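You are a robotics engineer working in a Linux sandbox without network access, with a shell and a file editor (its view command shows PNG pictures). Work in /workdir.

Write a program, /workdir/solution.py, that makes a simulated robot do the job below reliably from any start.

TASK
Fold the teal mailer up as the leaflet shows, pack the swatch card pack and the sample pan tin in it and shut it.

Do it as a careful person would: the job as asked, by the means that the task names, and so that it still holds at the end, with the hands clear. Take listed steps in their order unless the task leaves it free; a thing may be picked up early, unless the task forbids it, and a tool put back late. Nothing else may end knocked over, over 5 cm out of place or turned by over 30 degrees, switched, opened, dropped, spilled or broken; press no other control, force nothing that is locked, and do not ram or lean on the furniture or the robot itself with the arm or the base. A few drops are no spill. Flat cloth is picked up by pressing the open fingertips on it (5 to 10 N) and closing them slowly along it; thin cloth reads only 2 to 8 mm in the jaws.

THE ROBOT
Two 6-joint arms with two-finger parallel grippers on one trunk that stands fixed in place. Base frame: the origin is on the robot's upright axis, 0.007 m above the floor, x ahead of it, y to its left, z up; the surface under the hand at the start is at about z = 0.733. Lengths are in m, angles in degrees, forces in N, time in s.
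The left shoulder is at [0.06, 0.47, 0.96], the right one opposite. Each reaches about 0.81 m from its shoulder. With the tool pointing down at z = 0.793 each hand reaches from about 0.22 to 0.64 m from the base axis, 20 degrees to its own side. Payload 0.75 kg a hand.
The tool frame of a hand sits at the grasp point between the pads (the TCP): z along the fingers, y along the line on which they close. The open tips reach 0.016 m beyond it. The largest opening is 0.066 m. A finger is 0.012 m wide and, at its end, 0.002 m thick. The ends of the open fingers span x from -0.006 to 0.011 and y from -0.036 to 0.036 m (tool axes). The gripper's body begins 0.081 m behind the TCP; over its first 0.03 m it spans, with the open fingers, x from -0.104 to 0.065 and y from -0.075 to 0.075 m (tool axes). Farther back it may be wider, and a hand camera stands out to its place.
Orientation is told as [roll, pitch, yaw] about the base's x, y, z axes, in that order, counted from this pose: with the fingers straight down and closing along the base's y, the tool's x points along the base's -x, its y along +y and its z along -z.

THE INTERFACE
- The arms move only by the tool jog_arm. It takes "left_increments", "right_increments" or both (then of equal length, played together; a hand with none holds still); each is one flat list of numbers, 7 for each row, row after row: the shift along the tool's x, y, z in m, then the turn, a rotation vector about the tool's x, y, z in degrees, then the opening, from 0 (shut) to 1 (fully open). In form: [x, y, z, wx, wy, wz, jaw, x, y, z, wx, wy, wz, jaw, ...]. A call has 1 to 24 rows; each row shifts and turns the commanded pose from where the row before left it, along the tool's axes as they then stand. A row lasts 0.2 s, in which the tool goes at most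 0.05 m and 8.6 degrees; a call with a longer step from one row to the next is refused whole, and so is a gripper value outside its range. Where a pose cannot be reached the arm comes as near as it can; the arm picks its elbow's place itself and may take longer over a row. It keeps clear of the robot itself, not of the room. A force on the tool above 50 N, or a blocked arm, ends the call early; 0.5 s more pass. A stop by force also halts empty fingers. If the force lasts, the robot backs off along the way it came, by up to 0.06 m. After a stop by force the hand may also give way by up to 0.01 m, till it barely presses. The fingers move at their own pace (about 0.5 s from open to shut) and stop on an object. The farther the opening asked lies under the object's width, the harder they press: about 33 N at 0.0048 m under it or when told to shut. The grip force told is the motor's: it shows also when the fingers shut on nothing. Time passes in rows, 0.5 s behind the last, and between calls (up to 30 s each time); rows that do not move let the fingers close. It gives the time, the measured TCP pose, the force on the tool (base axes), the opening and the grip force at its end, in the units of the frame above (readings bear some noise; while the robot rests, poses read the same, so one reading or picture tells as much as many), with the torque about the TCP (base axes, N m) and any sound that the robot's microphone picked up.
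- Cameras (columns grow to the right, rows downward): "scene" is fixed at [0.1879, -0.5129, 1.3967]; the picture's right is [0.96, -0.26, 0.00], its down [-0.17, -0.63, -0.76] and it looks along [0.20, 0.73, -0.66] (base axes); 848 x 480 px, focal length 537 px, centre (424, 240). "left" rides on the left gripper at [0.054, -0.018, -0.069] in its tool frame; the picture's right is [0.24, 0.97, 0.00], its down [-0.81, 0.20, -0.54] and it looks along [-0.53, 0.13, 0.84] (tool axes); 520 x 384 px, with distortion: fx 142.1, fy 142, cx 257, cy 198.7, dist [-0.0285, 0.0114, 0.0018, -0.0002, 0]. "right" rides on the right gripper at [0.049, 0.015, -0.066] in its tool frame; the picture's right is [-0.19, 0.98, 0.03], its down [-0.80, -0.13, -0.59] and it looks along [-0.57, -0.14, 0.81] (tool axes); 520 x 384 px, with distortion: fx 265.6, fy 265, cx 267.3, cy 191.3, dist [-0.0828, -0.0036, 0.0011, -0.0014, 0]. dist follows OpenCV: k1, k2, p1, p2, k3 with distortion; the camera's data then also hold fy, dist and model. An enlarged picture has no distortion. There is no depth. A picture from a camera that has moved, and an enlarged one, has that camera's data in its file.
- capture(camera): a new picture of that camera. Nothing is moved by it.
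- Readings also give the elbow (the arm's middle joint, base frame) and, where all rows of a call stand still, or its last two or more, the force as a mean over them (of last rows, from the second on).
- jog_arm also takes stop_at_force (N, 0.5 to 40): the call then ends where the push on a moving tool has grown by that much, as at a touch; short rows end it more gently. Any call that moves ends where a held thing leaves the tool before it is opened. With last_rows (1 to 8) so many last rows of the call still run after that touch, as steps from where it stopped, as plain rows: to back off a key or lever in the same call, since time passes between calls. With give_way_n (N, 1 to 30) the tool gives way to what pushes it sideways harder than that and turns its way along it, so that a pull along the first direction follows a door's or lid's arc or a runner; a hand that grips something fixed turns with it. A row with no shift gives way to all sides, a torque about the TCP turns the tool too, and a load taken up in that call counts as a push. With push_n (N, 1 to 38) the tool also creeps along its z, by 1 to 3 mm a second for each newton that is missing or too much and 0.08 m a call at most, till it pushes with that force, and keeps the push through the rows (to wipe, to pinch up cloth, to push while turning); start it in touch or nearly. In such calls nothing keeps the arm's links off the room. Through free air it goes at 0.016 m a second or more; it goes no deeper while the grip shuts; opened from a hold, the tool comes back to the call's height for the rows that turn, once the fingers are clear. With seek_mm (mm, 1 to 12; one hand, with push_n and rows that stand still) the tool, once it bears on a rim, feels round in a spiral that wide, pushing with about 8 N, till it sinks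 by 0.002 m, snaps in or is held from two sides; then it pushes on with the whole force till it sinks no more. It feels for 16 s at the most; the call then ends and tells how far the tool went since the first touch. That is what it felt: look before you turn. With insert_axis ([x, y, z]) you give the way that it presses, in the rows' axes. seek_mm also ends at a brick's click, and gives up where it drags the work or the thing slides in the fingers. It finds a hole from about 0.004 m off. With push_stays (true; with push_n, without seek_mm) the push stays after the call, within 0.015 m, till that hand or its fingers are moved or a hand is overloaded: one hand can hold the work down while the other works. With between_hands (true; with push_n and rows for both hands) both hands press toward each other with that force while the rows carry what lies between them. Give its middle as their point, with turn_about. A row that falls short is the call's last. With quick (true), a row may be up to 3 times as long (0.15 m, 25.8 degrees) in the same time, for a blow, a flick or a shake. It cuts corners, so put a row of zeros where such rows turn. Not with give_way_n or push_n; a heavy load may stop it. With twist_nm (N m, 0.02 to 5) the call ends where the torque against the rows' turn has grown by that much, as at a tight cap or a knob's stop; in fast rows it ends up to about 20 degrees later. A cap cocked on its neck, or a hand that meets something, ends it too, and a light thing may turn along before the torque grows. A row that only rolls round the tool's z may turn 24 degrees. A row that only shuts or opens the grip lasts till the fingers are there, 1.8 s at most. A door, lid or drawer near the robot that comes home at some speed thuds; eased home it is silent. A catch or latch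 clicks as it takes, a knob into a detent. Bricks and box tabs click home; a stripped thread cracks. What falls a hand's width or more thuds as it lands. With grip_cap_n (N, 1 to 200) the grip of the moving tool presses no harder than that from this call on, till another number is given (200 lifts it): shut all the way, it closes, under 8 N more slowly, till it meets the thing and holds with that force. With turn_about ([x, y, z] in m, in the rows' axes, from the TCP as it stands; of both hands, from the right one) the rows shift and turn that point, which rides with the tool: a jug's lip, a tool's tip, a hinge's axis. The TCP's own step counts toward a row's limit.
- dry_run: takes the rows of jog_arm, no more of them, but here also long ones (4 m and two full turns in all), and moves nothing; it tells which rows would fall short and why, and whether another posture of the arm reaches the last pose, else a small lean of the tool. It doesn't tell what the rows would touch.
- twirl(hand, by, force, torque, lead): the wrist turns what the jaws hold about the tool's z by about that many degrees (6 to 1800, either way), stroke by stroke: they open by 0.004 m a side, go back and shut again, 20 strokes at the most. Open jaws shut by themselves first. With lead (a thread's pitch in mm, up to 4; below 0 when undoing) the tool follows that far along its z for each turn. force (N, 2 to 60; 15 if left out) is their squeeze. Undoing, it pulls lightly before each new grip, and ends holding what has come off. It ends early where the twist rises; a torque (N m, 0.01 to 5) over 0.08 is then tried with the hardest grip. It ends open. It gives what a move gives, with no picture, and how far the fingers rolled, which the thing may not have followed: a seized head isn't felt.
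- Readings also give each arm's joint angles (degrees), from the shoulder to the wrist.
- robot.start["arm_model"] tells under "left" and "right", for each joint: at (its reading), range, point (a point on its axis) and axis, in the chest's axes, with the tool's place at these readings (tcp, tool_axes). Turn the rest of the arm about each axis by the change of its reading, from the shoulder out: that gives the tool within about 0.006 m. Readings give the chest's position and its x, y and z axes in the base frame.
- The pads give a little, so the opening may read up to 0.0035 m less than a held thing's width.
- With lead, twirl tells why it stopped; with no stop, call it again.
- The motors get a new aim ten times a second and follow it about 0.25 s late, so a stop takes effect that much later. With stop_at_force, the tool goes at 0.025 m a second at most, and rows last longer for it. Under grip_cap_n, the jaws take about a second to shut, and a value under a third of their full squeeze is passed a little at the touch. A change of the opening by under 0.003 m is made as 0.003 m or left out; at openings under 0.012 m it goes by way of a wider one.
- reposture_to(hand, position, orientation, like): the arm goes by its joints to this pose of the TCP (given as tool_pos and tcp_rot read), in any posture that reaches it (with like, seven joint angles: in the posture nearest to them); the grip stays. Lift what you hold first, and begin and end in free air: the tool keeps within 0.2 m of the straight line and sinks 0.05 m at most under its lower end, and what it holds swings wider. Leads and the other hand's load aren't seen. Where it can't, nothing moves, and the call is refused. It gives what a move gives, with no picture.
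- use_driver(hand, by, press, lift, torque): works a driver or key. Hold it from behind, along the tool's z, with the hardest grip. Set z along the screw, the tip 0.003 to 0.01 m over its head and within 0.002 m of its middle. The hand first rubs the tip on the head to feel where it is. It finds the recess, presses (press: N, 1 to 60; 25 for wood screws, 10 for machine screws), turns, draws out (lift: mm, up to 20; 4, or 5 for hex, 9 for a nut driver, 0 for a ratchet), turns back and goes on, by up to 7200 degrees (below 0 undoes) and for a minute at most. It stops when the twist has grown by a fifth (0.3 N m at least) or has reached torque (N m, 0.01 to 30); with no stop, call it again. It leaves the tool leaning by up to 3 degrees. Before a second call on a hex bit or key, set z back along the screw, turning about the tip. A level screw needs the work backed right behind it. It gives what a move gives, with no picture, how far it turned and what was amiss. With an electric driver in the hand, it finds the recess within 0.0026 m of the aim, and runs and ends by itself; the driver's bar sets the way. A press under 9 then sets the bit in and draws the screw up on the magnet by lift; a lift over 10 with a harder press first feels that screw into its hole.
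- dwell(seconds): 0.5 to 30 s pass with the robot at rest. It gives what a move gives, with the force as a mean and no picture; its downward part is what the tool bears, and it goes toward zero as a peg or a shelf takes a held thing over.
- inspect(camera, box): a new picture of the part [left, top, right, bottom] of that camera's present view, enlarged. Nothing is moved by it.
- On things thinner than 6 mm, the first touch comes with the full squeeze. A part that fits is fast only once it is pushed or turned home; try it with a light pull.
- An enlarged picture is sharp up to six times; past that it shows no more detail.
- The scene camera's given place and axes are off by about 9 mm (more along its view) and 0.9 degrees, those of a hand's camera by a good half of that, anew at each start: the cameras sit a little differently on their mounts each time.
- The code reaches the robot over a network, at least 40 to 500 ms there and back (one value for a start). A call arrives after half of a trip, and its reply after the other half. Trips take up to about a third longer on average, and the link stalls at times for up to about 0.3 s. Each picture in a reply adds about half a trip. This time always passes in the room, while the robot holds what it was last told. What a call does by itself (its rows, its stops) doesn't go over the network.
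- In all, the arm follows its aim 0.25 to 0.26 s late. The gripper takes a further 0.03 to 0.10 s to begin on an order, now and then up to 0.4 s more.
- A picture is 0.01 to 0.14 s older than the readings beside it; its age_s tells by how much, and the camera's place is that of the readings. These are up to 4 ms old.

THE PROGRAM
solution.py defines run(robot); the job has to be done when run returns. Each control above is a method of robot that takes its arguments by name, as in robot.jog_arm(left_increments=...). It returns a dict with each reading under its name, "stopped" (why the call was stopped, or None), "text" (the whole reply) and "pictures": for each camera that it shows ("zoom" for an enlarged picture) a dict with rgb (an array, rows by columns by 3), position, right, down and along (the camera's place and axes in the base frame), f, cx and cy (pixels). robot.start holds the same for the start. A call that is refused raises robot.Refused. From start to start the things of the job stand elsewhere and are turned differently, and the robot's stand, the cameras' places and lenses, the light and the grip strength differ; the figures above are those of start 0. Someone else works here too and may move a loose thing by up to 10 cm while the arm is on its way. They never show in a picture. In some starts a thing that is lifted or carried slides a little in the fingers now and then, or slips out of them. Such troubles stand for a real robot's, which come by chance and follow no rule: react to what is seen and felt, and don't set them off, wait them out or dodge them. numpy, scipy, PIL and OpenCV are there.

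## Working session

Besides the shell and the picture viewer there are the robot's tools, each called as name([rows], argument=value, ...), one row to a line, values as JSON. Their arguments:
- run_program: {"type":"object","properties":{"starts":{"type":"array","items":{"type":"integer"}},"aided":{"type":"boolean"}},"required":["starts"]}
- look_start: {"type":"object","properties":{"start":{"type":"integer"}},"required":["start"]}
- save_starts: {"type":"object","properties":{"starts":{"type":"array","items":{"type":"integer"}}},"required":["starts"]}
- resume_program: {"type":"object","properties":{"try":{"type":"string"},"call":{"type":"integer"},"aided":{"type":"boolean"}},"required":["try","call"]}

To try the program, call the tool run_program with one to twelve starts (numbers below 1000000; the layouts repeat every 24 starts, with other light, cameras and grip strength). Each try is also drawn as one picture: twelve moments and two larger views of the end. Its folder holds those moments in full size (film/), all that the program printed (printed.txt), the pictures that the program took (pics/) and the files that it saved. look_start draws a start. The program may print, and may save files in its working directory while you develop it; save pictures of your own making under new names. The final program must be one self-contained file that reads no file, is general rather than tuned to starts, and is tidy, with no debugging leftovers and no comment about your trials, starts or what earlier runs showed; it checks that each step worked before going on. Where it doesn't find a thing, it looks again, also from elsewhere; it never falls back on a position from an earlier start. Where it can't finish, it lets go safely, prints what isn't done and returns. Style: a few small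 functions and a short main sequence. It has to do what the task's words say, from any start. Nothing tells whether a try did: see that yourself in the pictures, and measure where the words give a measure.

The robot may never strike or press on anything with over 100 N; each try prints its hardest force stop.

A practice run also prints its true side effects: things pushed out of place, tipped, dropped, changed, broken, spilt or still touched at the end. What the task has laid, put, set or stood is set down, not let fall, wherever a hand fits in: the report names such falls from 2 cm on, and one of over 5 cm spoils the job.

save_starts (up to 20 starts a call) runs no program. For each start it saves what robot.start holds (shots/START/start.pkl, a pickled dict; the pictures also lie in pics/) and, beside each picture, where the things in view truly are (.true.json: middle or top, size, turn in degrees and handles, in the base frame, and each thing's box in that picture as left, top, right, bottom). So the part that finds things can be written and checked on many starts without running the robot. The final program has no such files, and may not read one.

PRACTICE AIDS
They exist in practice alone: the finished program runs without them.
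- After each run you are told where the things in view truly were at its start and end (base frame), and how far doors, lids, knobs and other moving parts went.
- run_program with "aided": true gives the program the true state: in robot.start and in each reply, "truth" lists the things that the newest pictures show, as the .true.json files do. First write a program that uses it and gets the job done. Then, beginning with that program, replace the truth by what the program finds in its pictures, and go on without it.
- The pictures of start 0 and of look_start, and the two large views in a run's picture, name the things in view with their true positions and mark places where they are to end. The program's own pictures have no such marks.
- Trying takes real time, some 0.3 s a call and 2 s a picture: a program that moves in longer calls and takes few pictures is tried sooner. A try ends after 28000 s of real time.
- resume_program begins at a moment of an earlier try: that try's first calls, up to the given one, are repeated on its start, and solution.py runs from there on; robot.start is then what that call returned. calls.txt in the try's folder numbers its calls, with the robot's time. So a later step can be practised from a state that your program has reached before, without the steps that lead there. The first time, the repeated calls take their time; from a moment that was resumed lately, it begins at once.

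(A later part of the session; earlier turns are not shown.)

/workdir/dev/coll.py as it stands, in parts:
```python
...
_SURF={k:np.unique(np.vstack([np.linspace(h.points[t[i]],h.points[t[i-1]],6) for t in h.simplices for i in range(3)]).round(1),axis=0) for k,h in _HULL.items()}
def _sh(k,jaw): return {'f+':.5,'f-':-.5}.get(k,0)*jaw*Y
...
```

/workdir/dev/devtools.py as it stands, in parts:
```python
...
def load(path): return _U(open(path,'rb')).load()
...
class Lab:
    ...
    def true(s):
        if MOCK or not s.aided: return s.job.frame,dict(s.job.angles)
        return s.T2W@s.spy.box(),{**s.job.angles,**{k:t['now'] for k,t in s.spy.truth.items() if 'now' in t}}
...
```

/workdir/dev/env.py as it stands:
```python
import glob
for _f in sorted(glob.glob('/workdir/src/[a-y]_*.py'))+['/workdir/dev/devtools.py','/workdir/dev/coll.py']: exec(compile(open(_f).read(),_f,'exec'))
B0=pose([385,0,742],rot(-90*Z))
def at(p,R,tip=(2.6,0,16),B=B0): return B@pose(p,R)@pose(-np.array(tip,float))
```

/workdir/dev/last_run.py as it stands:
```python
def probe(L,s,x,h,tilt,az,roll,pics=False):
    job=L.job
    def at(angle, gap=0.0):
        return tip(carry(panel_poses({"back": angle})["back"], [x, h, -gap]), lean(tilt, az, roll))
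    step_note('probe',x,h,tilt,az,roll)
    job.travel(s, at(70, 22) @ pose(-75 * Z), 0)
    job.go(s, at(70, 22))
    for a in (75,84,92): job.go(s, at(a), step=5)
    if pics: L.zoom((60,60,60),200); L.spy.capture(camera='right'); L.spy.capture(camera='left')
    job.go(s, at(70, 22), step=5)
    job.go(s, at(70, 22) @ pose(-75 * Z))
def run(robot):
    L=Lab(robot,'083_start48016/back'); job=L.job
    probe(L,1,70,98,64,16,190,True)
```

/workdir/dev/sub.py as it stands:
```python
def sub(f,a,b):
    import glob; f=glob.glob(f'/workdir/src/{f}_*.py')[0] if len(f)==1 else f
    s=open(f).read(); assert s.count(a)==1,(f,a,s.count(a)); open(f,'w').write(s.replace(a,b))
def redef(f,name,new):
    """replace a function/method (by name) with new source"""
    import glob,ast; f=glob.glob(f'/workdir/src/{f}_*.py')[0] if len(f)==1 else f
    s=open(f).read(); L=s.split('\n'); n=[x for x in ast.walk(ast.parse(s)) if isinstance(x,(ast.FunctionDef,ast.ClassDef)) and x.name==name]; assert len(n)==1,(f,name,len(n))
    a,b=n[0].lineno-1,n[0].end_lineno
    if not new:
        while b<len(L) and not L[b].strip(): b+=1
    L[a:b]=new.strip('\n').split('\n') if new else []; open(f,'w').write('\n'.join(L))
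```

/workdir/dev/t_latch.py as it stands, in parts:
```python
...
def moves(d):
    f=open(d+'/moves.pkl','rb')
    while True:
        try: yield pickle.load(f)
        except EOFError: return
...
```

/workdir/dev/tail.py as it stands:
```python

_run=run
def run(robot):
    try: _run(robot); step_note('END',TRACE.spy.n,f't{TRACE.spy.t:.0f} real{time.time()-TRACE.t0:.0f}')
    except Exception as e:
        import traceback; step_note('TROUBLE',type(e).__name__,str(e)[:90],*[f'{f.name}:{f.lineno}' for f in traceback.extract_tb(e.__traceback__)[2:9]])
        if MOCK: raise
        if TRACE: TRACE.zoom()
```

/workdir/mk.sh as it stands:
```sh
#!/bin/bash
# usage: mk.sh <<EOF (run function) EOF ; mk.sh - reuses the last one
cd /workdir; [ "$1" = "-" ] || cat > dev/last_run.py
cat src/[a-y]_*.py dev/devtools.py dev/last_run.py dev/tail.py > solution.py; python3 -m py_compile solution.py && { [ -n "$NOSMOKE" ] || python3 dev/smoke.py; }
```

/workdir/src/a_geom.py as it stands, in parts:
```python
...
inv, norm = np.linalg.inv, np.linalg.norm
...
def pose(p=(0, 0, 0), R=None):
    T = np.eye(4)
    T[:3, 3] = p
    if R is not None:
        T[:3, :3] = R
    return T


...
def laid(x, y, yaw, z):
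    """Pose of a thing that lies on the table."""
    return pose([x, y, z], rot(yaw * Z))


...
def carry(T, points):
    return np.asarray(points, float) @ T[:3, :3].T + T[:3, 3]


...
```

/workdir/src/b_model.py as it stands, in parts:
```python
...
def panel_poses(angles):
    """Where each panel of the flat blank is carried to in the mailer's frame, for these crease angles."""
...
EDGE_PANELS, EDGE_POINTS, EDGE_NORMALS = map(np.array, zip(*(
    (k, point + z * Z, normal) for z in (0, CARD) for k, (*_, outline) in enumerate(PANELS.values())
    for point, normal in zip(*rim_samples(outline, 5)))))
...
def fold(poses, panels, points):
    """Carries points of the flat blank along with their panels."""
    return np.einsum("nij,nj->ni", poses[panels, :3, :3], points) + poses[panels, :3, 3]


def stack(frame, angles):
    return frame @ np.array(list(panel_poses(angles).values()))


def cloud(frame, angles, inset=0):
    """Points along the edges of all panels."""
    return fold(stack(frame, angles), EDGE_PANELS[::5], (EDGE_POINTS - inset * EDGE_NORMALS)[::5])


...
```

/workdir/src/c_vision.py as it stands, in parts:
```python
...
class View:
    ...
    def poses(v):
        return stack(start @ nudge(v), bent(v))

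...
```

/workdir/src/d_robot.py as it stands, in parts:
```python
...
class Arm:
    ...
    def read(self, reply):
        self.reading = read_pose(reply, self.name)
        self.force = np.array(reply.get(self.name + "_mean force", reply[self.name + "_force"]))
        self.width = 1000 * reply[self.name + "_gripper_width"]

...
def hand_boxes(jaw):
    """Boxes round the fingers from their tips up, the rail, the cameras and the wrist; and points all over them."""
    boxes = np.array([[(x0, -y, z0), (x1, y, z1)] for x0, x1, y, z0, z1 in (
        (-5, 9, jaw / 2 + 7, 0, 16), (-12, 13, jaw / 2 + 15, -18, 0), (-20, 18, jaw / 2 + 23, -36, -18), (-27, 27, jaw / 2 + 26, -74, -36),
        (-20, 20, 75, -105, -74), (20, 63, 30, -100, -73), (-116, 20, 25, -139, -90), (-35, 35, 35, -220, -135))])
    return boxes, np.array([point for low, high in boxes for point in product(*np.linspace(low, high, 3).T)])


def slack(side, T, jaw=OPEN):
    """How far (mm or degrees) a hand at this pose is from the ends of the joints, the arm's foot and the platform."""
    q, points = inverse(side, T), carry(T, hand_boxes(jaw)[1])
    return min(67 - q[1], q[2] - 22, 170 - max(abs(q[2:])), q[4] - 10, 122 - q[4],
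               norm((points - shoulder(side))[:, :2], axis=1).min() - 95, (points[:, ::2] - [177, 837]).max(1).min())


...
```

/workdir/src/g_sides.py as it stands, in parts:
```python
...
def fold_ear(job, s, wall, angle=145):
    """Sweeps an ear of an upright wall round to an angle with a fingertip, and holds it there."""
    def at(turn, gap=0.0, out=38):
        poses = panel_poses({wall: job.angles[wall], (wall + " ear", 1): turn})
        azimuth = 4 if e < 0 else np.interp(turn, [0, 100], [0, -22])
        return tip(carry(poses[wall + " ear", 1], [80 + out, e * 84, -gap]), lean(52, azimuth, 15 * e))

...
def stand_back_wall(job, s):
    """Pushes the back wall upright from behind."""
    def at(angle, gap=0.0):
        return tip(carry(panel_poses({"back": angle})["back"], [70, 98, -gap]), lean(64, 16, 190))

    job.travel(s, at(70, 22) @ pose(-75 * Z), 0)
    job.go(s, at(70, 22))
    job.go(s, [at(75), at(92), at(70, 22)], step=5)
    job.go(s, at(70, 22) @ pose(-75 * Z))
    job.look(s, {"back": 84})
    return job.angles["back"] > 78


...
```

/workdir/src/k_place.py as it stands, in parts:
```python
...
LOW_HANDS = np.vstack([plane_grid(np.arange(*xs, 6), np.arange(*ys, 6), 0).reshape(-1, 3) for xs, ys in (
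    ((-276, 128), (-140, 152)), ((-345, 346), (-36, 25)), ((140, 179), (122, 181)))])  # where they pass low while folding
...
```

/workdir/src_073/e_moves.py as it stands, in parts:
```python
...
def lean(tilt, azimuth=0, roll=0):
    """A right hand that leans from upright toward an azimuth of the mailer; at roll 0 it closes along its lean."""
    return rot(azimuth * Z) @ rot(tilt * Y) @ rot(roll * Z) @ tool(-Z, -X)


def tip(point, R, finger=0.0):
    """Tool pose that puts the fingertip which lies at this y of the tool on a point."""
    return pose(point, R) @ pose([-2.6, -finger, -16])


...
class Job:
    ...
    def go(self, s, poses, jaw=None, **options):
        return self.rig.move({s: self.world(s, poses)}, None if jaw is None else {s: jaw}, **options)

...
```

```bash
cd /workdir && sed -i 's/probe(L,1,70,98,64,16,190,True)/probe(L,1,70,98,65,16,105,True); job.look(1,{"back":84})/' dev/last_run.py && ./mk.sh - ; grep -l moves.pkl dev/*.py
```

```text
smoke ok 12
dev/audit.py
dev/devtools.py
dev/low.py
dev/low2.py
dev/region.py
dev/region2.py
dev/t_latch.py
dev/t_raise.py
dev/t_slide.py
dev/t_slide2.py
```

resume_program(try="083_start48016", call=474, aided=true)

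```text
start 48016: the program ran to its end; ended at 1418 s after 17 calls; force stops 0; side effects: post box front is still touched; picture: runs/085_start48016/film.png
truly, at the start (base frame, m): teal mailer middle [0.315, 0.061, 0.736], turned -80.0 degrees; swatch card pack middle [0.42, -0.205, 0.742], turned 81.0 degrees; teal mailer inside top [0.319, 0.062, 0.737], turned -80.0 degrees; sample pan tin middle [0.36, 0.409, 0.744], turned 168.0 degrees; teal mailer left lid wing middle [0.457, 0.18, 0.736], turned to 0.0 degrees (shut 90.0, open 0.0); teal mailer left back ear middle [0.375, 0.176, 0.736], turned to 0.0 degrees (shut 90.0, open 0.0); teal mailer right outer wall middle [0.334, -0.05, 0.736], turned to -0.0 degrees (shut 90.0, open 0.0); teal mailer right wall top middle [0.339, -0.081, 0.736], turned to -0.0 degrees (shut 90.0, open 0.0); teal mailer right inner wall middle [0.345, -0.112, 0.736], turned to -0.0 degrees (shut 90.0, open 0.0); teal mailer right back ear middle [0.41, -0.026, 0.736], turned to 0.0 degrees (shut 90.0, open 0.0); teal mailer left inner wall middle [0.285, 0.235, 0.736], turned to -0.0 degrees (shut 90.0, open 0.0); teal mailer left wall top middle [0.29, 0.204, 0.736], turned to -0.0 degrees (shut 90.0, open 0.0); teal mailer right front ear middle [0.254, -0.053, 0.736], turned to -0.0 degrees (shut 90.0, open 0.0); teal mailer left outer wall middle [0.296, 0.172, 0.736], turned to -0.0 degrees (shut 90.0, open 0.0); teal mailer lid middle [0.472, 0.088, 0.736], turned to -0.0 degrees (shut 90.0, open 0.0); teal mailer back wall middle [0.394, 0.075, 0.736], turned to -0.0 degrees (shut 90.0, open 0.0)
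truly, at the end (base frame, m): teal mailer middle [0.395, 0.001, 0.736], turned -88.0 degrees; swatch card pack middle [0.487, -0.205, 0.742], turned -94.0 degrees; teal mailer inside top [0.399, 0.001, 0.737], turned -88.0 degrees; sample pan tin middle [0.36, 0.409, 0.744], turned 168.0 degrees; teal mailer front wall middle [0.342, -0.001, 0.764], turned to 87.4 degrees (shut 90.0, open 0.0); teal mailer left front ear middle [0.362, 0.082, 0.764], turned to 84.6 degrees (shut 90.0, open 0.0); teal mailer left back ear middle [0.423, 0.085, 0.765], turned to 80.3 degrees (shut 90.0, open 0.0); teal mailer left outer wall middle [0.391, 0.113, 0.736], turned to 0.4 degrees (shut 90.0, open 0.0); teal mailer back wall middle [0.448, 0.002, 0.765], turned to 86.6 degrees (shut 90.0, open 0.0); teal mailer right front ear middle [0.367, -0.08, 0.764], turned to 89.6 degrees (shut 90.0, open 0.0); teal mailer lid middle [0.453, 0.003, 0.843], turned to -0.2 degrees (shut 90.0, open 0.0); teal mailer right lid wing middle [0.455, -0.09, 0.844], turned to 1.1 degrees (shut 90.0, open 0.0); teal mailer left wall top middle [0.39, 0.146, 0.736], turned to -0.0 degrees (shut 90.0, open 0.0); teal mailer left lid wing middle [0.45, 0.096, 0.844], turned to 0.0 degrees (shut 90.0, open 0.0); teal mailer right back ear middle [0.428, -0.08, 0.765], turned to 84.9 degrees (shut 90.0, open 0.0); teal mailer tuck flap middle [0.457, 0.003, 0.918], turned to -0.0 degrees (shut 90.0, open 0.0)
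truly, parts that move: teal mailer left lid wing turns from 90 (shut) to 0 (open) degrees: 0 at the start, 0 to 0 on the way, 0 at the end; teal mailer left back ear turns from 90 (shut) to 0 (open) degrees: 0 at the start, 0 to 80.3 on the way, 80.3 at the end; teal mailer right outer wall turns from 90 (shut) to 0 (open) degrees: -0 at the start, -0 to 0.3 on the way, 0.3 at the end; teal mailer right wall top turns from 90 (shut) to 0 (open) degrees: -0 at the start, -0 to 0.4 on the way, 0.4 at the end; teal mailer right inner wall turns from 90 (shut) to 0 (open) degrees: -0 at the start, -0 to -0 on the way, -0 at the end; teal mailer right back ear turns from 90 (shut) to 0 (open) degrees: 0 at the start, 0 to 84.9 on the way, 84.9 at the end; teal mailer left inner wall turns from 90 (shut) to 0 (open) degrees: -0 at the start, -0 to -0 on the way, -0 at the end; teal mailer left wall top turns from 90 (shut) to 0 (open) degrees: -0 at the start, -0 to -0 on the way, -0 at the end
```

```bash
cd /workdir && tail -10 runs/085_start48016/log.txt | cut -c1-140; cat src/k_place.py | head -60; cat dev/low2.py; cat dev/audit.py | head -50
```

```text
477 [probe] R(135 108 69) e(-1 0 -1) F(2 -9 3) w0 box(0 -1 0 y0 t0) Lbe=80 Lfe=85 Rbe=85 Rfe=90 back=69 front=87
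478 R(70 89 37) e(-1 1 0) F(4 -8 6) w0 box(0 -1 0 y0 t0) 
479 R(70 65 46) e(0 -2 -5) F(-3 9 -7) w0 box(0 -1 0 y0 t0) back=83
480 R(70 58 48) e(1 -1 -4) F(-4 10 -7) w0 box(0 -1 0 y0 t1) back=90
481 R(70 51 48) e(2 1 -2) F(-3 10 -5) w0 box(0 -1 2 y0 t2) back=93 front=90
486 R(70 89 37) e(0 -2 0) F(3 -9 4) w0 box(0 -1 0 y0 t0) back=87 front=88
487 R(135 108 69) e(0 -2 -3) F(-3 8 -6) w0 box(0 -1 0 y0 t0) 
490 [run] R(129 15 215) e(-1 2 0) F(3 -7 0) w66 box(0 -1 0 y0 t0) 
# 491 run R q90 front=87 back=87 Rfe=90 Rbe=85 Lfe=85 Lbe=80
# END 491 t1417 real76
# ---------------------------------------------------------------- making room and bringing the mailer to hand

WORKPLACE = (378, -20, -91), (388, 8, -89)  # between these x, y and yaw both hands reach all of the mailer
PIVOT = pose([0, 45, 0])
OPEN_BOX = {name: 90 for name in PANELS if name not in ("lid", "tuck", ("wing", 1), ("wing", -1))}
LOW_HANDS = np.vstack([plane_grid(np.arange(*xs, 6), np.arange(*ys, 6), 0).reshape(-1, 3) for xs, ys in (
    ((-276, 128), (-140, 152)), ((-345, 346), (-36, 25)), ((140, 179), (122, 181)))])  # where they pass low while folding
HANDY = (abs(TABLE_GRID[..., 0] - 450) < 170) & (abs(norm(abs(TABLE_GRID[..., :2]) - shoulder(-1)[:2], axis=2) - 420) < 160)


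def route(start, middle, goal):
    """Poses that shift the mailer's pivot to a spot, turn it there and shift it on to its goal."""
    first, last = place_of(start @ PIVOT), place_of(goal @ PIVOT)
    last[2] = first[2] + wrap(last[2] - first[2])
    keys = np.array([first, [*middle, first[2]], [*middle, last[2]], last])
    steps = [v for a, b in zip(keys, keys[1:]) for v in np.linspace(a, b, int(norm((b - a) / [10, 10, 3]) + 0.9), endpoint=False)]
    return np.array([laid(*v, start[2, 3]) for v in steps + [last]]) @ inv(PIVOT)


def plan(job, top):
    """The mailer's way to the place of work, as far as the leaflet allows; that place; and [(thing, spot)] to move first."""
    def weigh(place, path):
        swept = np.vstack([carry(T, rim) for T in path])
        away = distance_to(np.vstack([swept, carry(place, LOW_HANDS)]))
        cost = len(path) + 8 * max(16 - leaflet[cells(swept)].min(), 0) + 8 * max(70 - inland[cells((path @ PIVOT)[:, :3, 3])].min(), 0)
        moves = []
        for item, other in (job.items, job.items[::-1]):
            if away[cells(carry(item.pose, 1.2 * item.length * LABEL))].min() < 8 or hemmed(item, place):
                spots = TABLE_GRID[HANDY & (away > 60) & (inland > 48) & (distance_to(other.pose[None, :3, 3]) > 110)]
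                efforts = norm(spots[:, :2] - item.pose[:2, 3], axis=1) / 10 + np.maximum(80 - inland[cells(spots)], 0) / 3
                cost += 15 + efforts.min(initial=1000)
                moves += [(item, spots[efforts.argmin()])] if len(spots) else []
        return cost, path, place, moves

    def hemmed(item, place):
        return best_clasp(item.pose, cloud(place, OPEN_BOX))[0] < 4 < best_clasp(item.pose, cloud(place, {}))[0]

    inland, leaflet = distance_to(~top), distance_to(~top & (TABLE_GRID[..., 0] > 520))
    rim = cloud(np.eye(4), job.angles)
    rim, options = rim[rim[:, 2] < 30], []
    for y in {np.clip(job.frame[1, 3], -20, 20), -15, 15}:
        place = laid(385 if inland[cells(np.array([330, y]))] > 45 else 398, y, -90, job.frame[2, 3])
        goal = max((pose(-back * X) @ place for back in range(0, 86, 5)), key=lambda T: min(leaflet[cells(carry(T, rim))].min(), 16))
        middles = [*product(range(310, 421, 22), range(-160, 161, 40)), *((T @ PIVOT)[:2, 3] for T in (job.frame, goal))]
        options += [weigh(place, route(job.frame, middle, goal)) for middle in middles]
    return min(options, key=lambda option: option[0])[1:]


def move_aside(job, item, spot, place):
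    if s := pick(job, item):
        options = [laid(*spot[:2], yaw, job.frame[2, 3]) @ CLASP for yaw in range(0, 360, 15)]
        T = max(options, key=lambda T: room(s, T, cloud(place, OPEN_BOX)))
        job.rig.travel(s, pose(42 * Z) @ T, 0)
        if holds_item(job, s):
            set_down(job, s, T, 60 * Z)


def probe(job, s, T):
    """Presses the shut fingertips down at a pose on the mailer. Gives the height at which they stop."""
    job.rig.move({s: job.frame @ pose(14 * Z) @ T}, {s: 0})
exec(open('/workdir/dev/env.py').read())
f=open('/tmp/smoke/moves.pkl','rb')
while True:
    try: n,paths,hands,(B1,A1),_=pickle.load(f)
    except EOFError: break
    for h,p in paths.items():
        for k,v in _SURF.items():
            P=np.vstack([carry(inv(B1)@T,v+_sh(k,jaw)) for T,jaw in p]); P=P[(P[:,2]<27)&((abs(P[:,0])>235)|(abs(P[:,1])>120))]
            if len(P): print(n,h,k,P.min(0).round(),P.max(0).round()[:2])
# worst clearances of each call of a traced run (or of the smoke run: argument 's')
import sys; exec(open('/workdir/dev/env.py').read())
d='/tmp/smoke' if sys.argv[1:2]==['s'] else sys.argv[1] if sys.argv[1:] else sorted(glob.glob('/workdir/runs/*'))[-1]
f=open(d+'/moves.pkl','rb'); last=None
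while True:
    try: n,paths,hands,(B1,A1),(B2,A2)=pickle.load(f)
    except EOFError: break
    N=max(map(len,paths.values()))
    for h,p in paths.items():
        c={}
        for k in list(range(N-1,-1,-4)):
            u=(k+1)/N; get=lambda h:paths[h][min(k,len(paths[h])-1)] if h in paths else hands[h]
            for key,v in clearances(h,*get(h),blend(B1,B2,u),{a:round(A1.get(a,0)*(1-u)+u*A2[a]) for a in A2},get(-h)).items():
                if not(key[0] in('f+','f-') and key[1]!='other' and v>-3): c[key]=min(v,c.get(key,99))
        w=worst(c,3,7); names=''.join(x for x in w if x.isalpha())
        if w and names!=last: print(n,'RL'[h<0],w)
        last=names
```

```bash
cd /workdir && cat dev/region2.py | head -30; python - <<'P'
import json,glob
for f in sorted(glob.glob('/workdir/shots/*/pics/000_scene.true.json')+glob.glob('/workdir/shots/*/*scene*.true.json'))[:5]:
    d=json.load(open(f)); d=d if isinstance(d,list) else d.get('things',d)
    print([(t['name'],t['size']) for t in d if 'pack' in t['name'] or 'tin' in t['name']])
P
cat > dev/t_back.py <<'P'
exec(open('/workdir/dev/env.py').read())
def clear(T,P,which):
    Q=carry(inv(T),P); best=99
    for lo,hi in hand_boxes(0)[0][which]:
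        d=np.maximum(lo-Q,Q-hi); best=min(best,(norm(np.maximum(d,0),axis=1)+np.minimum(d.max(1),0)).min())
    return best
def pts(a): return fold(stack(np.eye(4),{"back":a,"front":88,("back ear",1):85,("front ear",1):88}),EDGE_PANELS,EDGE_POINTS)
S=np.vstack([v+_sh(k,0) for k,v in _SURF.items()])
for x,h,tilt,az,roll in [(70,98,64,16,190),(70,98,65,16,105),(70,98,64,16,90),(70,98,60,16,90),(70,100,60,16,90),(70,100,60,16,98),(70,100,60,16,82),(70,100,58,18,95),(72,100,58,16,100),(72,100,56,18,100),(72,100,62,16,92)]:
    at=lambda a,gap=0.: tip(carry(panel_poses({"back": a})["back"], [x, h, -gap]), lean(tilt, az, roll))
    way=[at(70,22)@pose(-75*Z),at(70,22),at(75),at(88)]
    c0=[clear(way[1],pts(a),slice(4,8)) for a in (60,66,72)]
    c1=[clear(at(a),pts(a),slice(4,8)) for a in (70,80,90)]
    c2=[clear(way[1],pts(a),slice(0,4)) for a in (60,66,72)]
    sl=[min(slack(1,laid(px,py,yaw,z)@T,0) for px in (378,398) for py in (-20,8) for yaw in (-93,-87) for z in (733,750)) for T in way]
    P=np.vstack([carry(T,S) for T in way]); low=P[P[:,2]<30]
    i=lambda v:np.round(v).astype(int)
    print((x,h,tilt,az,roll),'body',i(c0),i(c1),'fing',i(c2),'slack',i(sl),'minz',i(P[:,2].min()),*((i(low.min(0)),i(low.max(0))) if len(low) else ''))
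P
python dev/t_back.py
```

```text
# joint slack of each step of a traced run if the mailer stood elsewhere
import sys; exec(open('/workdir/dev/env.py').read())
f=open(sys.argv[1]+'/moves.pkl','rb'); S={}
while True:
    try: n,paths,hands,(B1,A1),(B2,A2)=pickle.load(f)
    except EOFError: break
    w=n.split()[1].split(':')[0]
    if w in('look_for_items','pick','drag','probe','slide','move_aside','set_down','pack_items','free_hands','push','work'): continue
    for h,p in paths.items(): S.setdefault((w,h),[]).extend(inv(B1)@T for T,_ in (p[-1:] if len(p)>30 else p[::-5]))
def js(s,T):
    q=inverse(s,T); P=carry(T,HAND_POINTS); return min(70-q[1],q[2]-15,175-max(abs(q[2:])),126-q[4],(P[:,::2]-[173,833]).max(1).min())
C=[(385,0,-90),(368,0,-90),(404,0,-90),(385,-25,-90),(385,25,-90),(385,0,-94),(385,0,-86)]
print(C)
for (w,h),L in S.items():
    v=[min(js(h,laid(*c,732)@T) for T in L) for c in C]
    if min(v)<7: print(w,'RL'[h<0],np.round(v).astype(int))
[('swatch card pack', [0.07, 0.047, 0.016]), ('sample pan tin', [0.076, 0.048, 0.019])]
[('swatch card pack', [0.076, 0.05, 0.017]), ('sample pan tin', [0.069, 0.043, 0.019])]
[('swatch card pack', [0.07, 0.047, 0.017]), ('sample pan tin', [0.074, 0.046, 0.018])]
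[('swatch card pack', [0.072, 0.048, 0.017]), ('sample pan tin', [0.073, 0.046, 0.017])]
[('swatch card pack', [0.077, 0.051, 0.016]), ('sample pan tin', [0.071, 0.045, 0.018])]
(70, 98, 64, 16, 190) body [6 6 6] [5 6 9] fing [-7 -3  1] slack [ 8  3  8 10] minz 7 [169  77   7] [210 157  30]
(70, 98, 65, 16, 105) body [17 22 23] [16 21 25] fing [-8 -3  2] slack [7 2 8 9] minz 15 [156  72  15] [202 160  30]
(70, 98, 64, 16, 90) body [17 21 22] [16 20 22] fing [-9 -4 -2] slack [ 7  2  8 10] minz 22 [160  89  22] [195 152  30]
(70, 98, 60, 16, 90) body [12 16 19] [12 15 18] fing [-12  -8  -5] slack [10  4 10 11] minz 29 [165  90  29] [181 148  29]
(70, 100, 60, 16, 90) body [12 16 19] [12 15 18] fing [-13 -10  -5] slack [10  4 10 12] minz 31
(70, 100, 60, 16, 98) body [11 16 20] [11 15 19] fing [-13  -8  -4] slack [10  4 10 12] minz 28 [177 100  28] [181 111  30]
(70, 100, 60, 16, 82) body [12 15 18] [12 15 17] fing [-14 -10  -3] slack [10  4 10 12] minz 28 [169 129  28] [171 141  30]
(70, 100, 58, 18, 95) body [ 9 14 18] [ 8 13 17] fing [-15 -10  -5] slack [ 9  4  9 11] minz 33
(72, 100, 58, 16, 100) body [10 15 20] [10 15 19] fing [-14  -9  -3] slack [11  5 11 13] minz 31
(72, 100, 56, 18, 100) body [ 7 13 18] [ 7 12 17] fing [-15 -10  -5] slack [10  5 10 12] minz 35
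(72, 100, 62, 16, 92) body [16 20 23] [16 19 22] fing [-10  -6  -2] slack [ 9  4  9 11] minz 27 [165  93  27] [188 150  29]
```

```bash
cd /workdir && python - <<'P'
exec(open('dev/sub.py').read())
sub('g','[70, 98, -gap]), lean(64, 16, 190))','[71, 100, -gap]), lean(60, 16, 92))')
sub('g','[at(75), at(92), at(70, 22)]','[at(75), at(88), at(70, 22)]')
P
sed -i 's/probe(L,1,70,98,65,16,105,True)/probe(L,1,71,100,60,16,92,True)/; s/(75,84,92)/(70,80,88)/' dev/last_run.py && ./mk.sh -
```

```text
smoke ok 12
```

resume_program(try="083_start48016", call=474, aided=true)

```text
start 48016: the program ran to its end; ended at 1415 s after 17 calls; force stops 0; side effects: post box front is still touched; picture: runs/086_start48016/film.png
truly, at the start (base frame, m): teal mailer middle [0.315, 0.061, 0.736], turned -80.0 degrees; swatch card pack middle [0.42, -0.205, 0.742], turned 81.0 degrees; teal mailer inside top [0.319, 0.062, 0.737], turned -80.0 degrees; sample pan tin middle [0.36, 0.409, 0.744], turned 168.0 degrees; teal mailer left lid wing middle [0.457, 0.18, 0.736], turned to 0.0 degrees (shut 90.0, open 0.0); teal mailer left back ear middle [0.375, 0.176, 0.736], turned to 0.0 degrees (shut 90.0, open 0.0); teal mailer right outer wall middle [0.334, -0.05, 0.736], turned to -0.0 degrees (shut 90.0, open 0.0); teal mailer right wall top middle [0.339, -0.081, 0.736], turned to -0.0 degrees (shut 90.0, open 0.0); teal mailer right inner wall middle [0.345, -0.112, 0.736], turned to -0.0 degrees (shut 90.0, open 0.0); teal mailer right back ear middle [0.41, -0.026, 0.736], turned to 0.0 degrees (shut 90.0, open 0.0); teal mailer left inner wall middle [0.285, 0.235, 0.736], turned to -0.0 degrees (shut 90.0, open 0.0); teal mailer left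 wall top middle [0.29, 0.204, 0.736], turned to -0.0 degrees (shut 90.0, open 0.0); teal mailer right front ear middle [0.254, -0.053, 0.736], turned to -0.0 degrees (shut 90.0, open 0.0); teal mailer left outer wall middle [0.296, 0.172, 0.736], turned to -0.0 degrees (shut 90.0, open 0.0); teal mailer lid middle [0.472, 0.088, 0.736], turned to -0.0 degrees (shut 90.0, open 0.0); teal mailer back wall middle [0.394, 0.075, 0.736], turned to -0.0 degrees (shut 90.0, open 0.0)
truly, at the end (base frame, m): teal mailer middle [0.395, 0.001, 0.736], turned -88.0 degrees; swatch card pack middle [0.487, -0.205, 0.742], turned -94.0 degrees; teal mailer inside top [0.399, 0.002, 0.737], turned -88.0 degrees; sample pan tin middle [0.36, 0.409, 0.744], turned 168.0 degrees; teal mailer front wall middle [0.342, -0.001, 0.764], turned to 87.3 degrees (shut 90.0, open 0.0); teal mailer left front ear middle [0.362, 0.082, 0.764], turned to 84.6 degrees (shut 90.0, open 0.0); teal mailer left back ear middle [0.428, 0.087, 0.768], turned to 80.3 degrees (shut 90.0, open 0.0); teal mailer left outer wall middle [0.391, 0.114, 0.736], turned to 0.6 degrees (shut 90.0, open 0.0); teal mailer right front ear middle [0.368, -0.08, 0.764], turned to 89.6 degrees (shut 90.0, open 0.0); teal mailer back wall middle [0.454, 0.004, 0.764], turned to 76.3 degrees (shut 90.0, open 0.0); teal mailer left wall top middle [0.39, 0.146, 0.736], turned to -0.0 degrees (shut 90.0, open 0.0); teal mailer right lid wing middle [0.476, -0.089, 0.841], turned to -0.0 degrees (shut 90.0, open 0.0); teal mailer lid middle [0.472, 0.004, 0.841], turned to -0.2 degrees (shut 90.0, open 0.0); teal mailer right back ear middle [0.435, -0.079, 0.768], turned to 84.9 degrees (shut 90.0, open 0.0); teal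 mailer left lid wing middle [0.469, 0.097, 0.841], turned to 0.0 degrees (shut 90.0, open 0.0); teal mailer left inner wall middle [0.388, 0.178, 0.737], turned to -0.0 degrees (shut 90.0, open 0.0)
truly, parts that move: teal mailer left lid wing turns from 90 (shut) to 0 (open) degrees: 0 at the start, 0 to 0 on the way, 0 at the end; teal mailer left back ear turns from 90 (shut) to 0 (open) degrees: 0 at the start, 0 to 80.3 on the way, 80.3 at the end; teal mailer right outer wall turns from 90 (shut) to 0 (open) degrees: -0 at the start, -0 to 0.3 on the way, 0.3 at the end; teal mailer right wall top turns from 90 (shut) to 0 (open) degrees: -0 at the start, -0 to 0.4 on the way, 0.4 at the end; teal mailer right inner wall turns from 90 (shut) to 0 (open) degrees: -0 at the start, -0 to -0 on the way, -0 at the end; teal mailer right back ear turns from 90 (shut) to 0 (open) degrees: 0 at the start, 0 to 84.9 on the way, 84.9 at the end; teal mailer left inner wall turns from 90 (shut) to 0 (open) degrees: -0 at the start, -0 to -0 on the way, -0 at the end; teal mailer left wall top turns from 90 (shut) to 0 (open) degrees: -0 at the start, -0 to -0 on the way, -0 at the end
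```

```bash
cd /workdir && tail -10 runs/086_start48016/log.txt | cut -c1-140; python dev/audit.py runs/086_start48016
```

```text
477 [probe] R(133 108 77) e(0 -1 0) F(2 -9 3) w0 box(0 -1 0 y0 t0) Lbe=80 Lfe=85 Rbe=85 Rfe=90 back=69 front=87
478 R(71 90 39) e(1 1 -1) F(5 -8 5) w0 box(0 -1 0 y0 t0) back=71
479 R(71 69 47) e(1 -1 -6) F(-3 10 -7) w0 box(0 -1 1 y0 t1) back=79
480 R(71 61 49) e(1 -1 -5) F(-4 10 -7) w0 box(0 -1 2 y0 t2) back=84 front=89
481 R(71 55 50) e(2 -1 -4) F(-2 10 -6) w0 box(0 -1 2 y0 t2) back=90
486 R(71 90 39) e(-1 -1 0) F(4 -9 5) w0 box(-1 -1 0 y0 t0) back=76 front=87
487 R(133 108 77) e(-1 -2 -3) F(-3 10 -5) w0 box(-1 -1 0 y0 t0) 
490 [run] R(129 15 215) e(-2 1 -1) F(3 -7 0) w66 box(0 -1 0 y0 t0) 
# 491 run R q91 front=87 back=76 Rfe=90 Rbe=85 Lfe=85 Lbe=80
# END 491 t1415 real72
479 probe:1793 R f+/Rwin=-7
```

```bash
cd /workdir && cat > dev/low3.py <<'P'
import sys; exec(open('/workdir/dev/env.py').read())
im=np.full((560,900,3),255,np.uint8); px=lambda P:np.c_[450+P[:,0]*1.2,330-P[:,1]*1.2].astype(int)
def dots(P,c,r=3):
    for u,v in np.unique(px(P)//3,axis=0)*3: cv2.circle(im,(int(u),int(v)),r,c,-1)
dots(LOW_HANDS,(215,215,215),5); R={}
f=open(sys.argv[1]+'/moves.pkl','rb')
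while True:
    try: n,paths,hands,(B1,A1),_=pickle.load(f)
    except EOFError: break
    w=n.split()[1].split(':')[0]
    if w in('look_for_items','pick','drag','probe','slide','move_aside','set_down','pack_items','put_in','push','close_look'): continue
    for h,p in paths.items():
        P=np.vstack([carry(inv(B1)@T,v+_sh(k,jaw)) for T,jaw in p[::-2] for k,v in _SURF.items()]); P=P[P[:,2]<27]
        if len(P): R.setdefault((w,h),[]).append(P)
from scipy.spatial import cKDTree
tree=cKDTree(LOW_HANDS[:,:2])
for lim,c in((27,(0,200,255)),(20,(0,0,220))):
    for k,v in R.items():
        P=np.vstack(v); P=P[P[:,2]<lim]; dots(P,c,2)
        out=P[tree.query(P[:,:2])[0]>6] if len(P) else P
        if len(out): print(lim,k,out.min(0).round(),out.max(0).round()[:2])
dots(cloud(np.eye(4),{}),(120,90,0),1)
cv2.imwrite('/tmp/a.png',im)
P
python dev/low3.py runs/080_start48016
```

```text
27 ('hold_flat', 1) [132. -52.   7.] [236.  57.]
27 ('let_go', 1) [132. -54.  15.] [167.  51.]
27 ('fold_ear', 1) [225. -71.  19.] [262. 122.]
27 ('stand_back_wall', 1) [168.  74.   7.] [226. 161.]
20 ('hold_flat', 1) [137. -47.   7.] [171.  51.]
20 ('let_go', 1) [134. -49.  15.] [158.  47.]
20 ('fold_ear', 1) [230.  91.  19.] [230.  91.]
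20 ('stand_back_wall', 1) [171.  74.   7.] [210. 156.]
```

View /tmp/a.png

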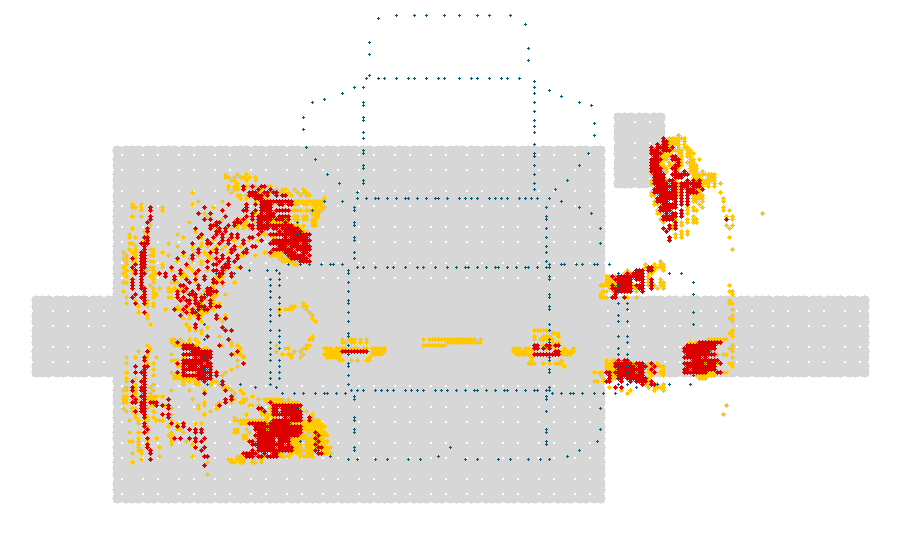

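```bash
cd /workdir && cat > /tmp/l.py <<'P'
exec(open('/workdir/dev/env.py').read())
f=open('/workdir/runs/080_start48016/moves.pkl','rb')
while True:
    try: n,paths,hands,(B1,A1),_=pickle.load(f)
    except EOFError: break
    if 'fold_ear' not in n: continue
    for h,p in paths.items():
        if h<0: continue
        z=[min((carry(inv(B1)@T,v+_sh(k,jaw))[:,2].min(),k) for k,v in _SURF.items() if k[0]!='f') for T,jaw in p]
        print(n,len(p),min(z)[1],[int(v[0]) for v in z][-14:])
P
python /tmp/l.py; ./lx 080 48016 453 473
```

```text
455 fold_ear:1035 37 rail [134, 124, 114, 104, 94, 85, 75, 66, 57, 47, 38, 29, 29, 29]
456 fold_ear:1036 3 rail [26, 22, 19]
457 fold_ear:1037 23 rail [33, 34, 35, 36, 37, 37, 38, 38, 38, 37, 37, 36, 35, 34]
459 fold_ear:1039 13 rail [34, 35, 36, 37, 37, 37, 38, 38, 38, 37, 37, 36, 35]
460 fold_ear:1040 3 rail [44, 54, 63]
462 fold_ear:1041 39 rail [185, 185, 187, 189, 192, 195, 199, 203, 208, 214, 220, 227, 227, 227]
465 fold_ear:1035 38 rail [93, 87, 81, 76, 70, 65, 61, 56, 51, 47, 42, 38, 38, 38]
466 fold_ear:1036 3 rail [34, 30, 26]
467 fold_ear:1037 23 rail [28, 28, 28, 29, 29, 29, 29, 29, 29, 29, 29, 29, 28, 28]
469 fold_ear:1039 13 rail [28, 28, 29, 29, 29, 29, 29, 29, 29, 29, 29, 29, 28]
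470 fold_ear:1040 3 rail [38, 47, 56]
472 fold_ear:1041 32 rail [185, 185, 187, 189, 192, 195, 199, 203, 208, 214, 220, 227, 227, 227]
455 [fold_ear] R(159 95 35) e(0 1 -2) F(2 -7 4) w0 box(0 0 0 y0 t0) 
456 R(112 88 25) e(0 -1 -1) F(4 -6 3) w0 box(0 0 0 y0 t0) 
457 R(51 37 40) e(0 -3 -1) F(5 -6 3) w0 box(0 0 0 y0 t0) Rbe=142 back=69
459 R(105 33 41) e(0 -1 -1) F(2 -5 4) w0 box(0 0 0 y0 t0) Rbe=85
460 R(139 25 69) e(1 -2 -4) F(-3 6 -6) w0 box(0 0 0 y0 t0) 
462 R(129 15 215) e(-1 -1 -1) F(3 -7 0) w66 box(0 0 0 y0 t0) 
465 R(155 -93 45) e(1 -2 -2) F(0 1 3) w0 box(0 -1 0 y0 t0) 
466 R(109 -84 33) e(0 1 1) F(3 -3 3) w0 box(0 -1 0 y0 t0) 
467 R(51 -28 35) e(1 0 -1) F(-1 4 -1) w0 box(-1 0 0 y1 t0) Rfe=150
469 R(105 -24 35) e(-1 -2 -2) F(-3 5 -7) w0 box(-1 0 0 y0 t0) Rfe=90
470 R(140 -21 63) e(-1 -3 -2) F(-2 5 -6) w0 box(-1 0 0 y0 t0) 
472 R(129 15 215) e(-1 0 2) F(3 -7 0) w66 box(-1 0 0 y0 t0) 
```

```bash
cd /workdir && python - <<'P'
exec(open('dev/sub.py').read())
sub('g','[71, 100, -gap]), lean(60, 16, 92))','[70, 98, -gap]), lean(65, 16, 100))')
sub('g','''[at(75), at(88), at(70, 22)], step=5)
    job.go(s, at(70, 22) @ pose(-75 * Z))''','''[at(75), at(89), at(86) @ pose(-20 * Z)], step=5)
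    job.go(s, at(80) @ pose(-75 * Z))''')
sub('g','return tip(carry(poses[wall + " ear", 1], [80 + out, e * 84, -gap]), lean','return tip(carry(poses[wall + " ear", 1], [80 + out, e * (83.5 + gap / 4), -gap]), lean')
sub('k','((140, 179), (122, 181))','((156, 205), (74, 165))')
P
./mk.sh <<'E'
def run(robot):
    L=Lab(robot,'083_start48016/back'); job=L.job
    for k in range(3):
        stand_back_wall(job,1); fold_ear(job,1,"back",130)
E
```

```text
smoke ok 54
```

resume_program(try="083_start48016", call=474, aided=true)

```text
start 48016: the program ran to its end; ended at 1667 s after 60 calls; force stops 0; side effects: post box front is still touched; picture: runs/087_start48016/film.png
truly, at the start (base frame, m): teal mailer middle [0.315, 0.061, 0.736], turned -80.0 degrees; swatch card pack middle [0.42, -0.205, 0.742], turned 81.0 degrees; teal mailer inside top [0.319, 0.062, 0.737], turned -80.0 degrees; sample pan tin middle [0.36, 0.409, 0.744], turned 168.0 degrees; teal mailer left lid wing middle [0.457, 0.18, 0.736], turned to 0.0 degrees (shut 90.0, open 0.0); teal mailer left back ear middle [0.375, 0.176, 0.736], turned to 0.0 degrees (shut 90.0, open 0.0); teal mailer right outer wall middle [0.334, -0.05, 0.736], turned to -0.0 degrees (shut 90.0, open 0.0); teal mailer right wall top middle [0.339, -0.081, 0.736], turned to -0.0 degrees (shut 90.0, open 0.0); teal mailer right inner wall middle [0.345, -0.112, 0.736], turned to -0.0 degrees (shut 90.0, open 0.0); teal mailer right back ear middle [0.41, -0.026, 0.736], turned to 0.0 degrees (shut 90.0, open 0.0); teal mailer left inner wall middle [0.285, 0.235, 0.736], turned to -0.0 degrees (shut 90.0, open 0.0); teal mailer left wall top middle [0.29, 0.204, 0.736], turned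 to -0.0 degrees (shut 90.0, open 0.0); teal mailer right front ear middle [0.254, -0.053, 0.736], turned to -0.0 degrees (shut 90.0, open 0.0); teal mailer left outer wall middle [0.296, 0.172, 0.736], turned to -0.0 degrees (shut 90.0, open 0.0); teal mailer lid middle [0.472, 0.088, 0.736], turned to -0.0 degrees (shut 90.0, open 0.0); teal mailer back wall middle [0.394, 0.075, 0.736], turned to -0.0 degrees (shut 90.0, open 0.0)
truly, at the end (base frame, m): teal mailer middle [0.395, 0.0, 0.736], turned -88.0 degrees; swatch card pack middle [0.483, -0.205, 0.742], turned -93.0 degrees; teal mailer inside top [0.399, 0.001, 0.737], turned -88.0 degrees; sample pan tin middle [0.36, 0.409, 0.744], turned 168.0 degrees; teal mailer front wall middle [0.342, -0.001, 0.764], turned to 87.2 degrees (shut 90.0, open 0.0); teal mailer left front ear middle [0.362, 0.082, 0.764], turned to 84.6 degrees (shut 90.0, open 0.0); teal mailer left back ear middle [0.428, 0.085, 0.767], turned to 80.2 degrees (shut 90.0, open 0.0); teal mailer left outer wall middle [0.392, 0.113, 0.736], turned to 0.4 degrees (shut 90.0, open 0.0); teal mailer right front ear middle [0.367, -0.08, 0.764], turned to 89.5 degrees (shut 90.0, open 0.0); teal mailer back wall middle [0.453, 0.002, 0.764], turned to 77.6 degrees (shut 90.0, open 0.0); teal mailer left wall top middle [0.391, 0.145, 0.736], turned to -0.0 degrees (shut 90.0, open 0.0); teal mailer right lid wing middle [0.472, -0.09, 0.841], turned to 1.1 degrees (shut 90.0, open 0.0); teal mailer lid middle [0.47, 0.003, 0.841], turned to -0.2 degrees (shut 90.0, open 0.0); teal mailer right back ear middle [0.433, -0.08, 0.767], turned to 84.9 degrees (shut 90.0, open 0.0); teal mailer left lid wing middle [0.467, 0.096, 0.841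], turned to 0.0 degrees (shut 90.0, open 0.0); teal mailer left inner wall middle [0.39, 0.177, 0.736], turned to -0.0 degrees (shut 90.0, open 0.0)
truly, parts that move: teal mailer left lid wing turns from 90 (shut) to 0 (open) degrees: 0 at the start, 0 to 0 on the way, 0 at the end; teal mailer left back ear turns from 90 (shut) to 0 (open) degrees: 0 at the start, 0 to 80.3 on the way, 80.2 at the end; teal mailer right outer wall turns from 90 (shut) to 0 (open) degrees: -0 at the start, -0 to 0.3 on the way, 0.3 at the end; teal mailer right wall top turns from 90 (shut) to 0 (open) degrees: -0 at the start, -0 to 0.4 on the way, 0.3 at the end; teal mailer right inner wall turns from 90 (shut) to 0 (open) degrees: -0 at the start, -0 to -0 on the way, -0 at the end; teal mailer right back ear turns from 90 (shut) to 0 (open) degrees: 0 at the start, 0 to 129 on the way, 84.9 at the end; teal mailer left inner wall turns from 90 (shut) to 0 (open) degrees: -0 at the start, -0 to -0 on the way, -0 at the end; teal mailer left wall top turns from 90 (shut) to 0 (open) degrees: -0 at the start, -0 to -0 on the way, -0 at the end
```

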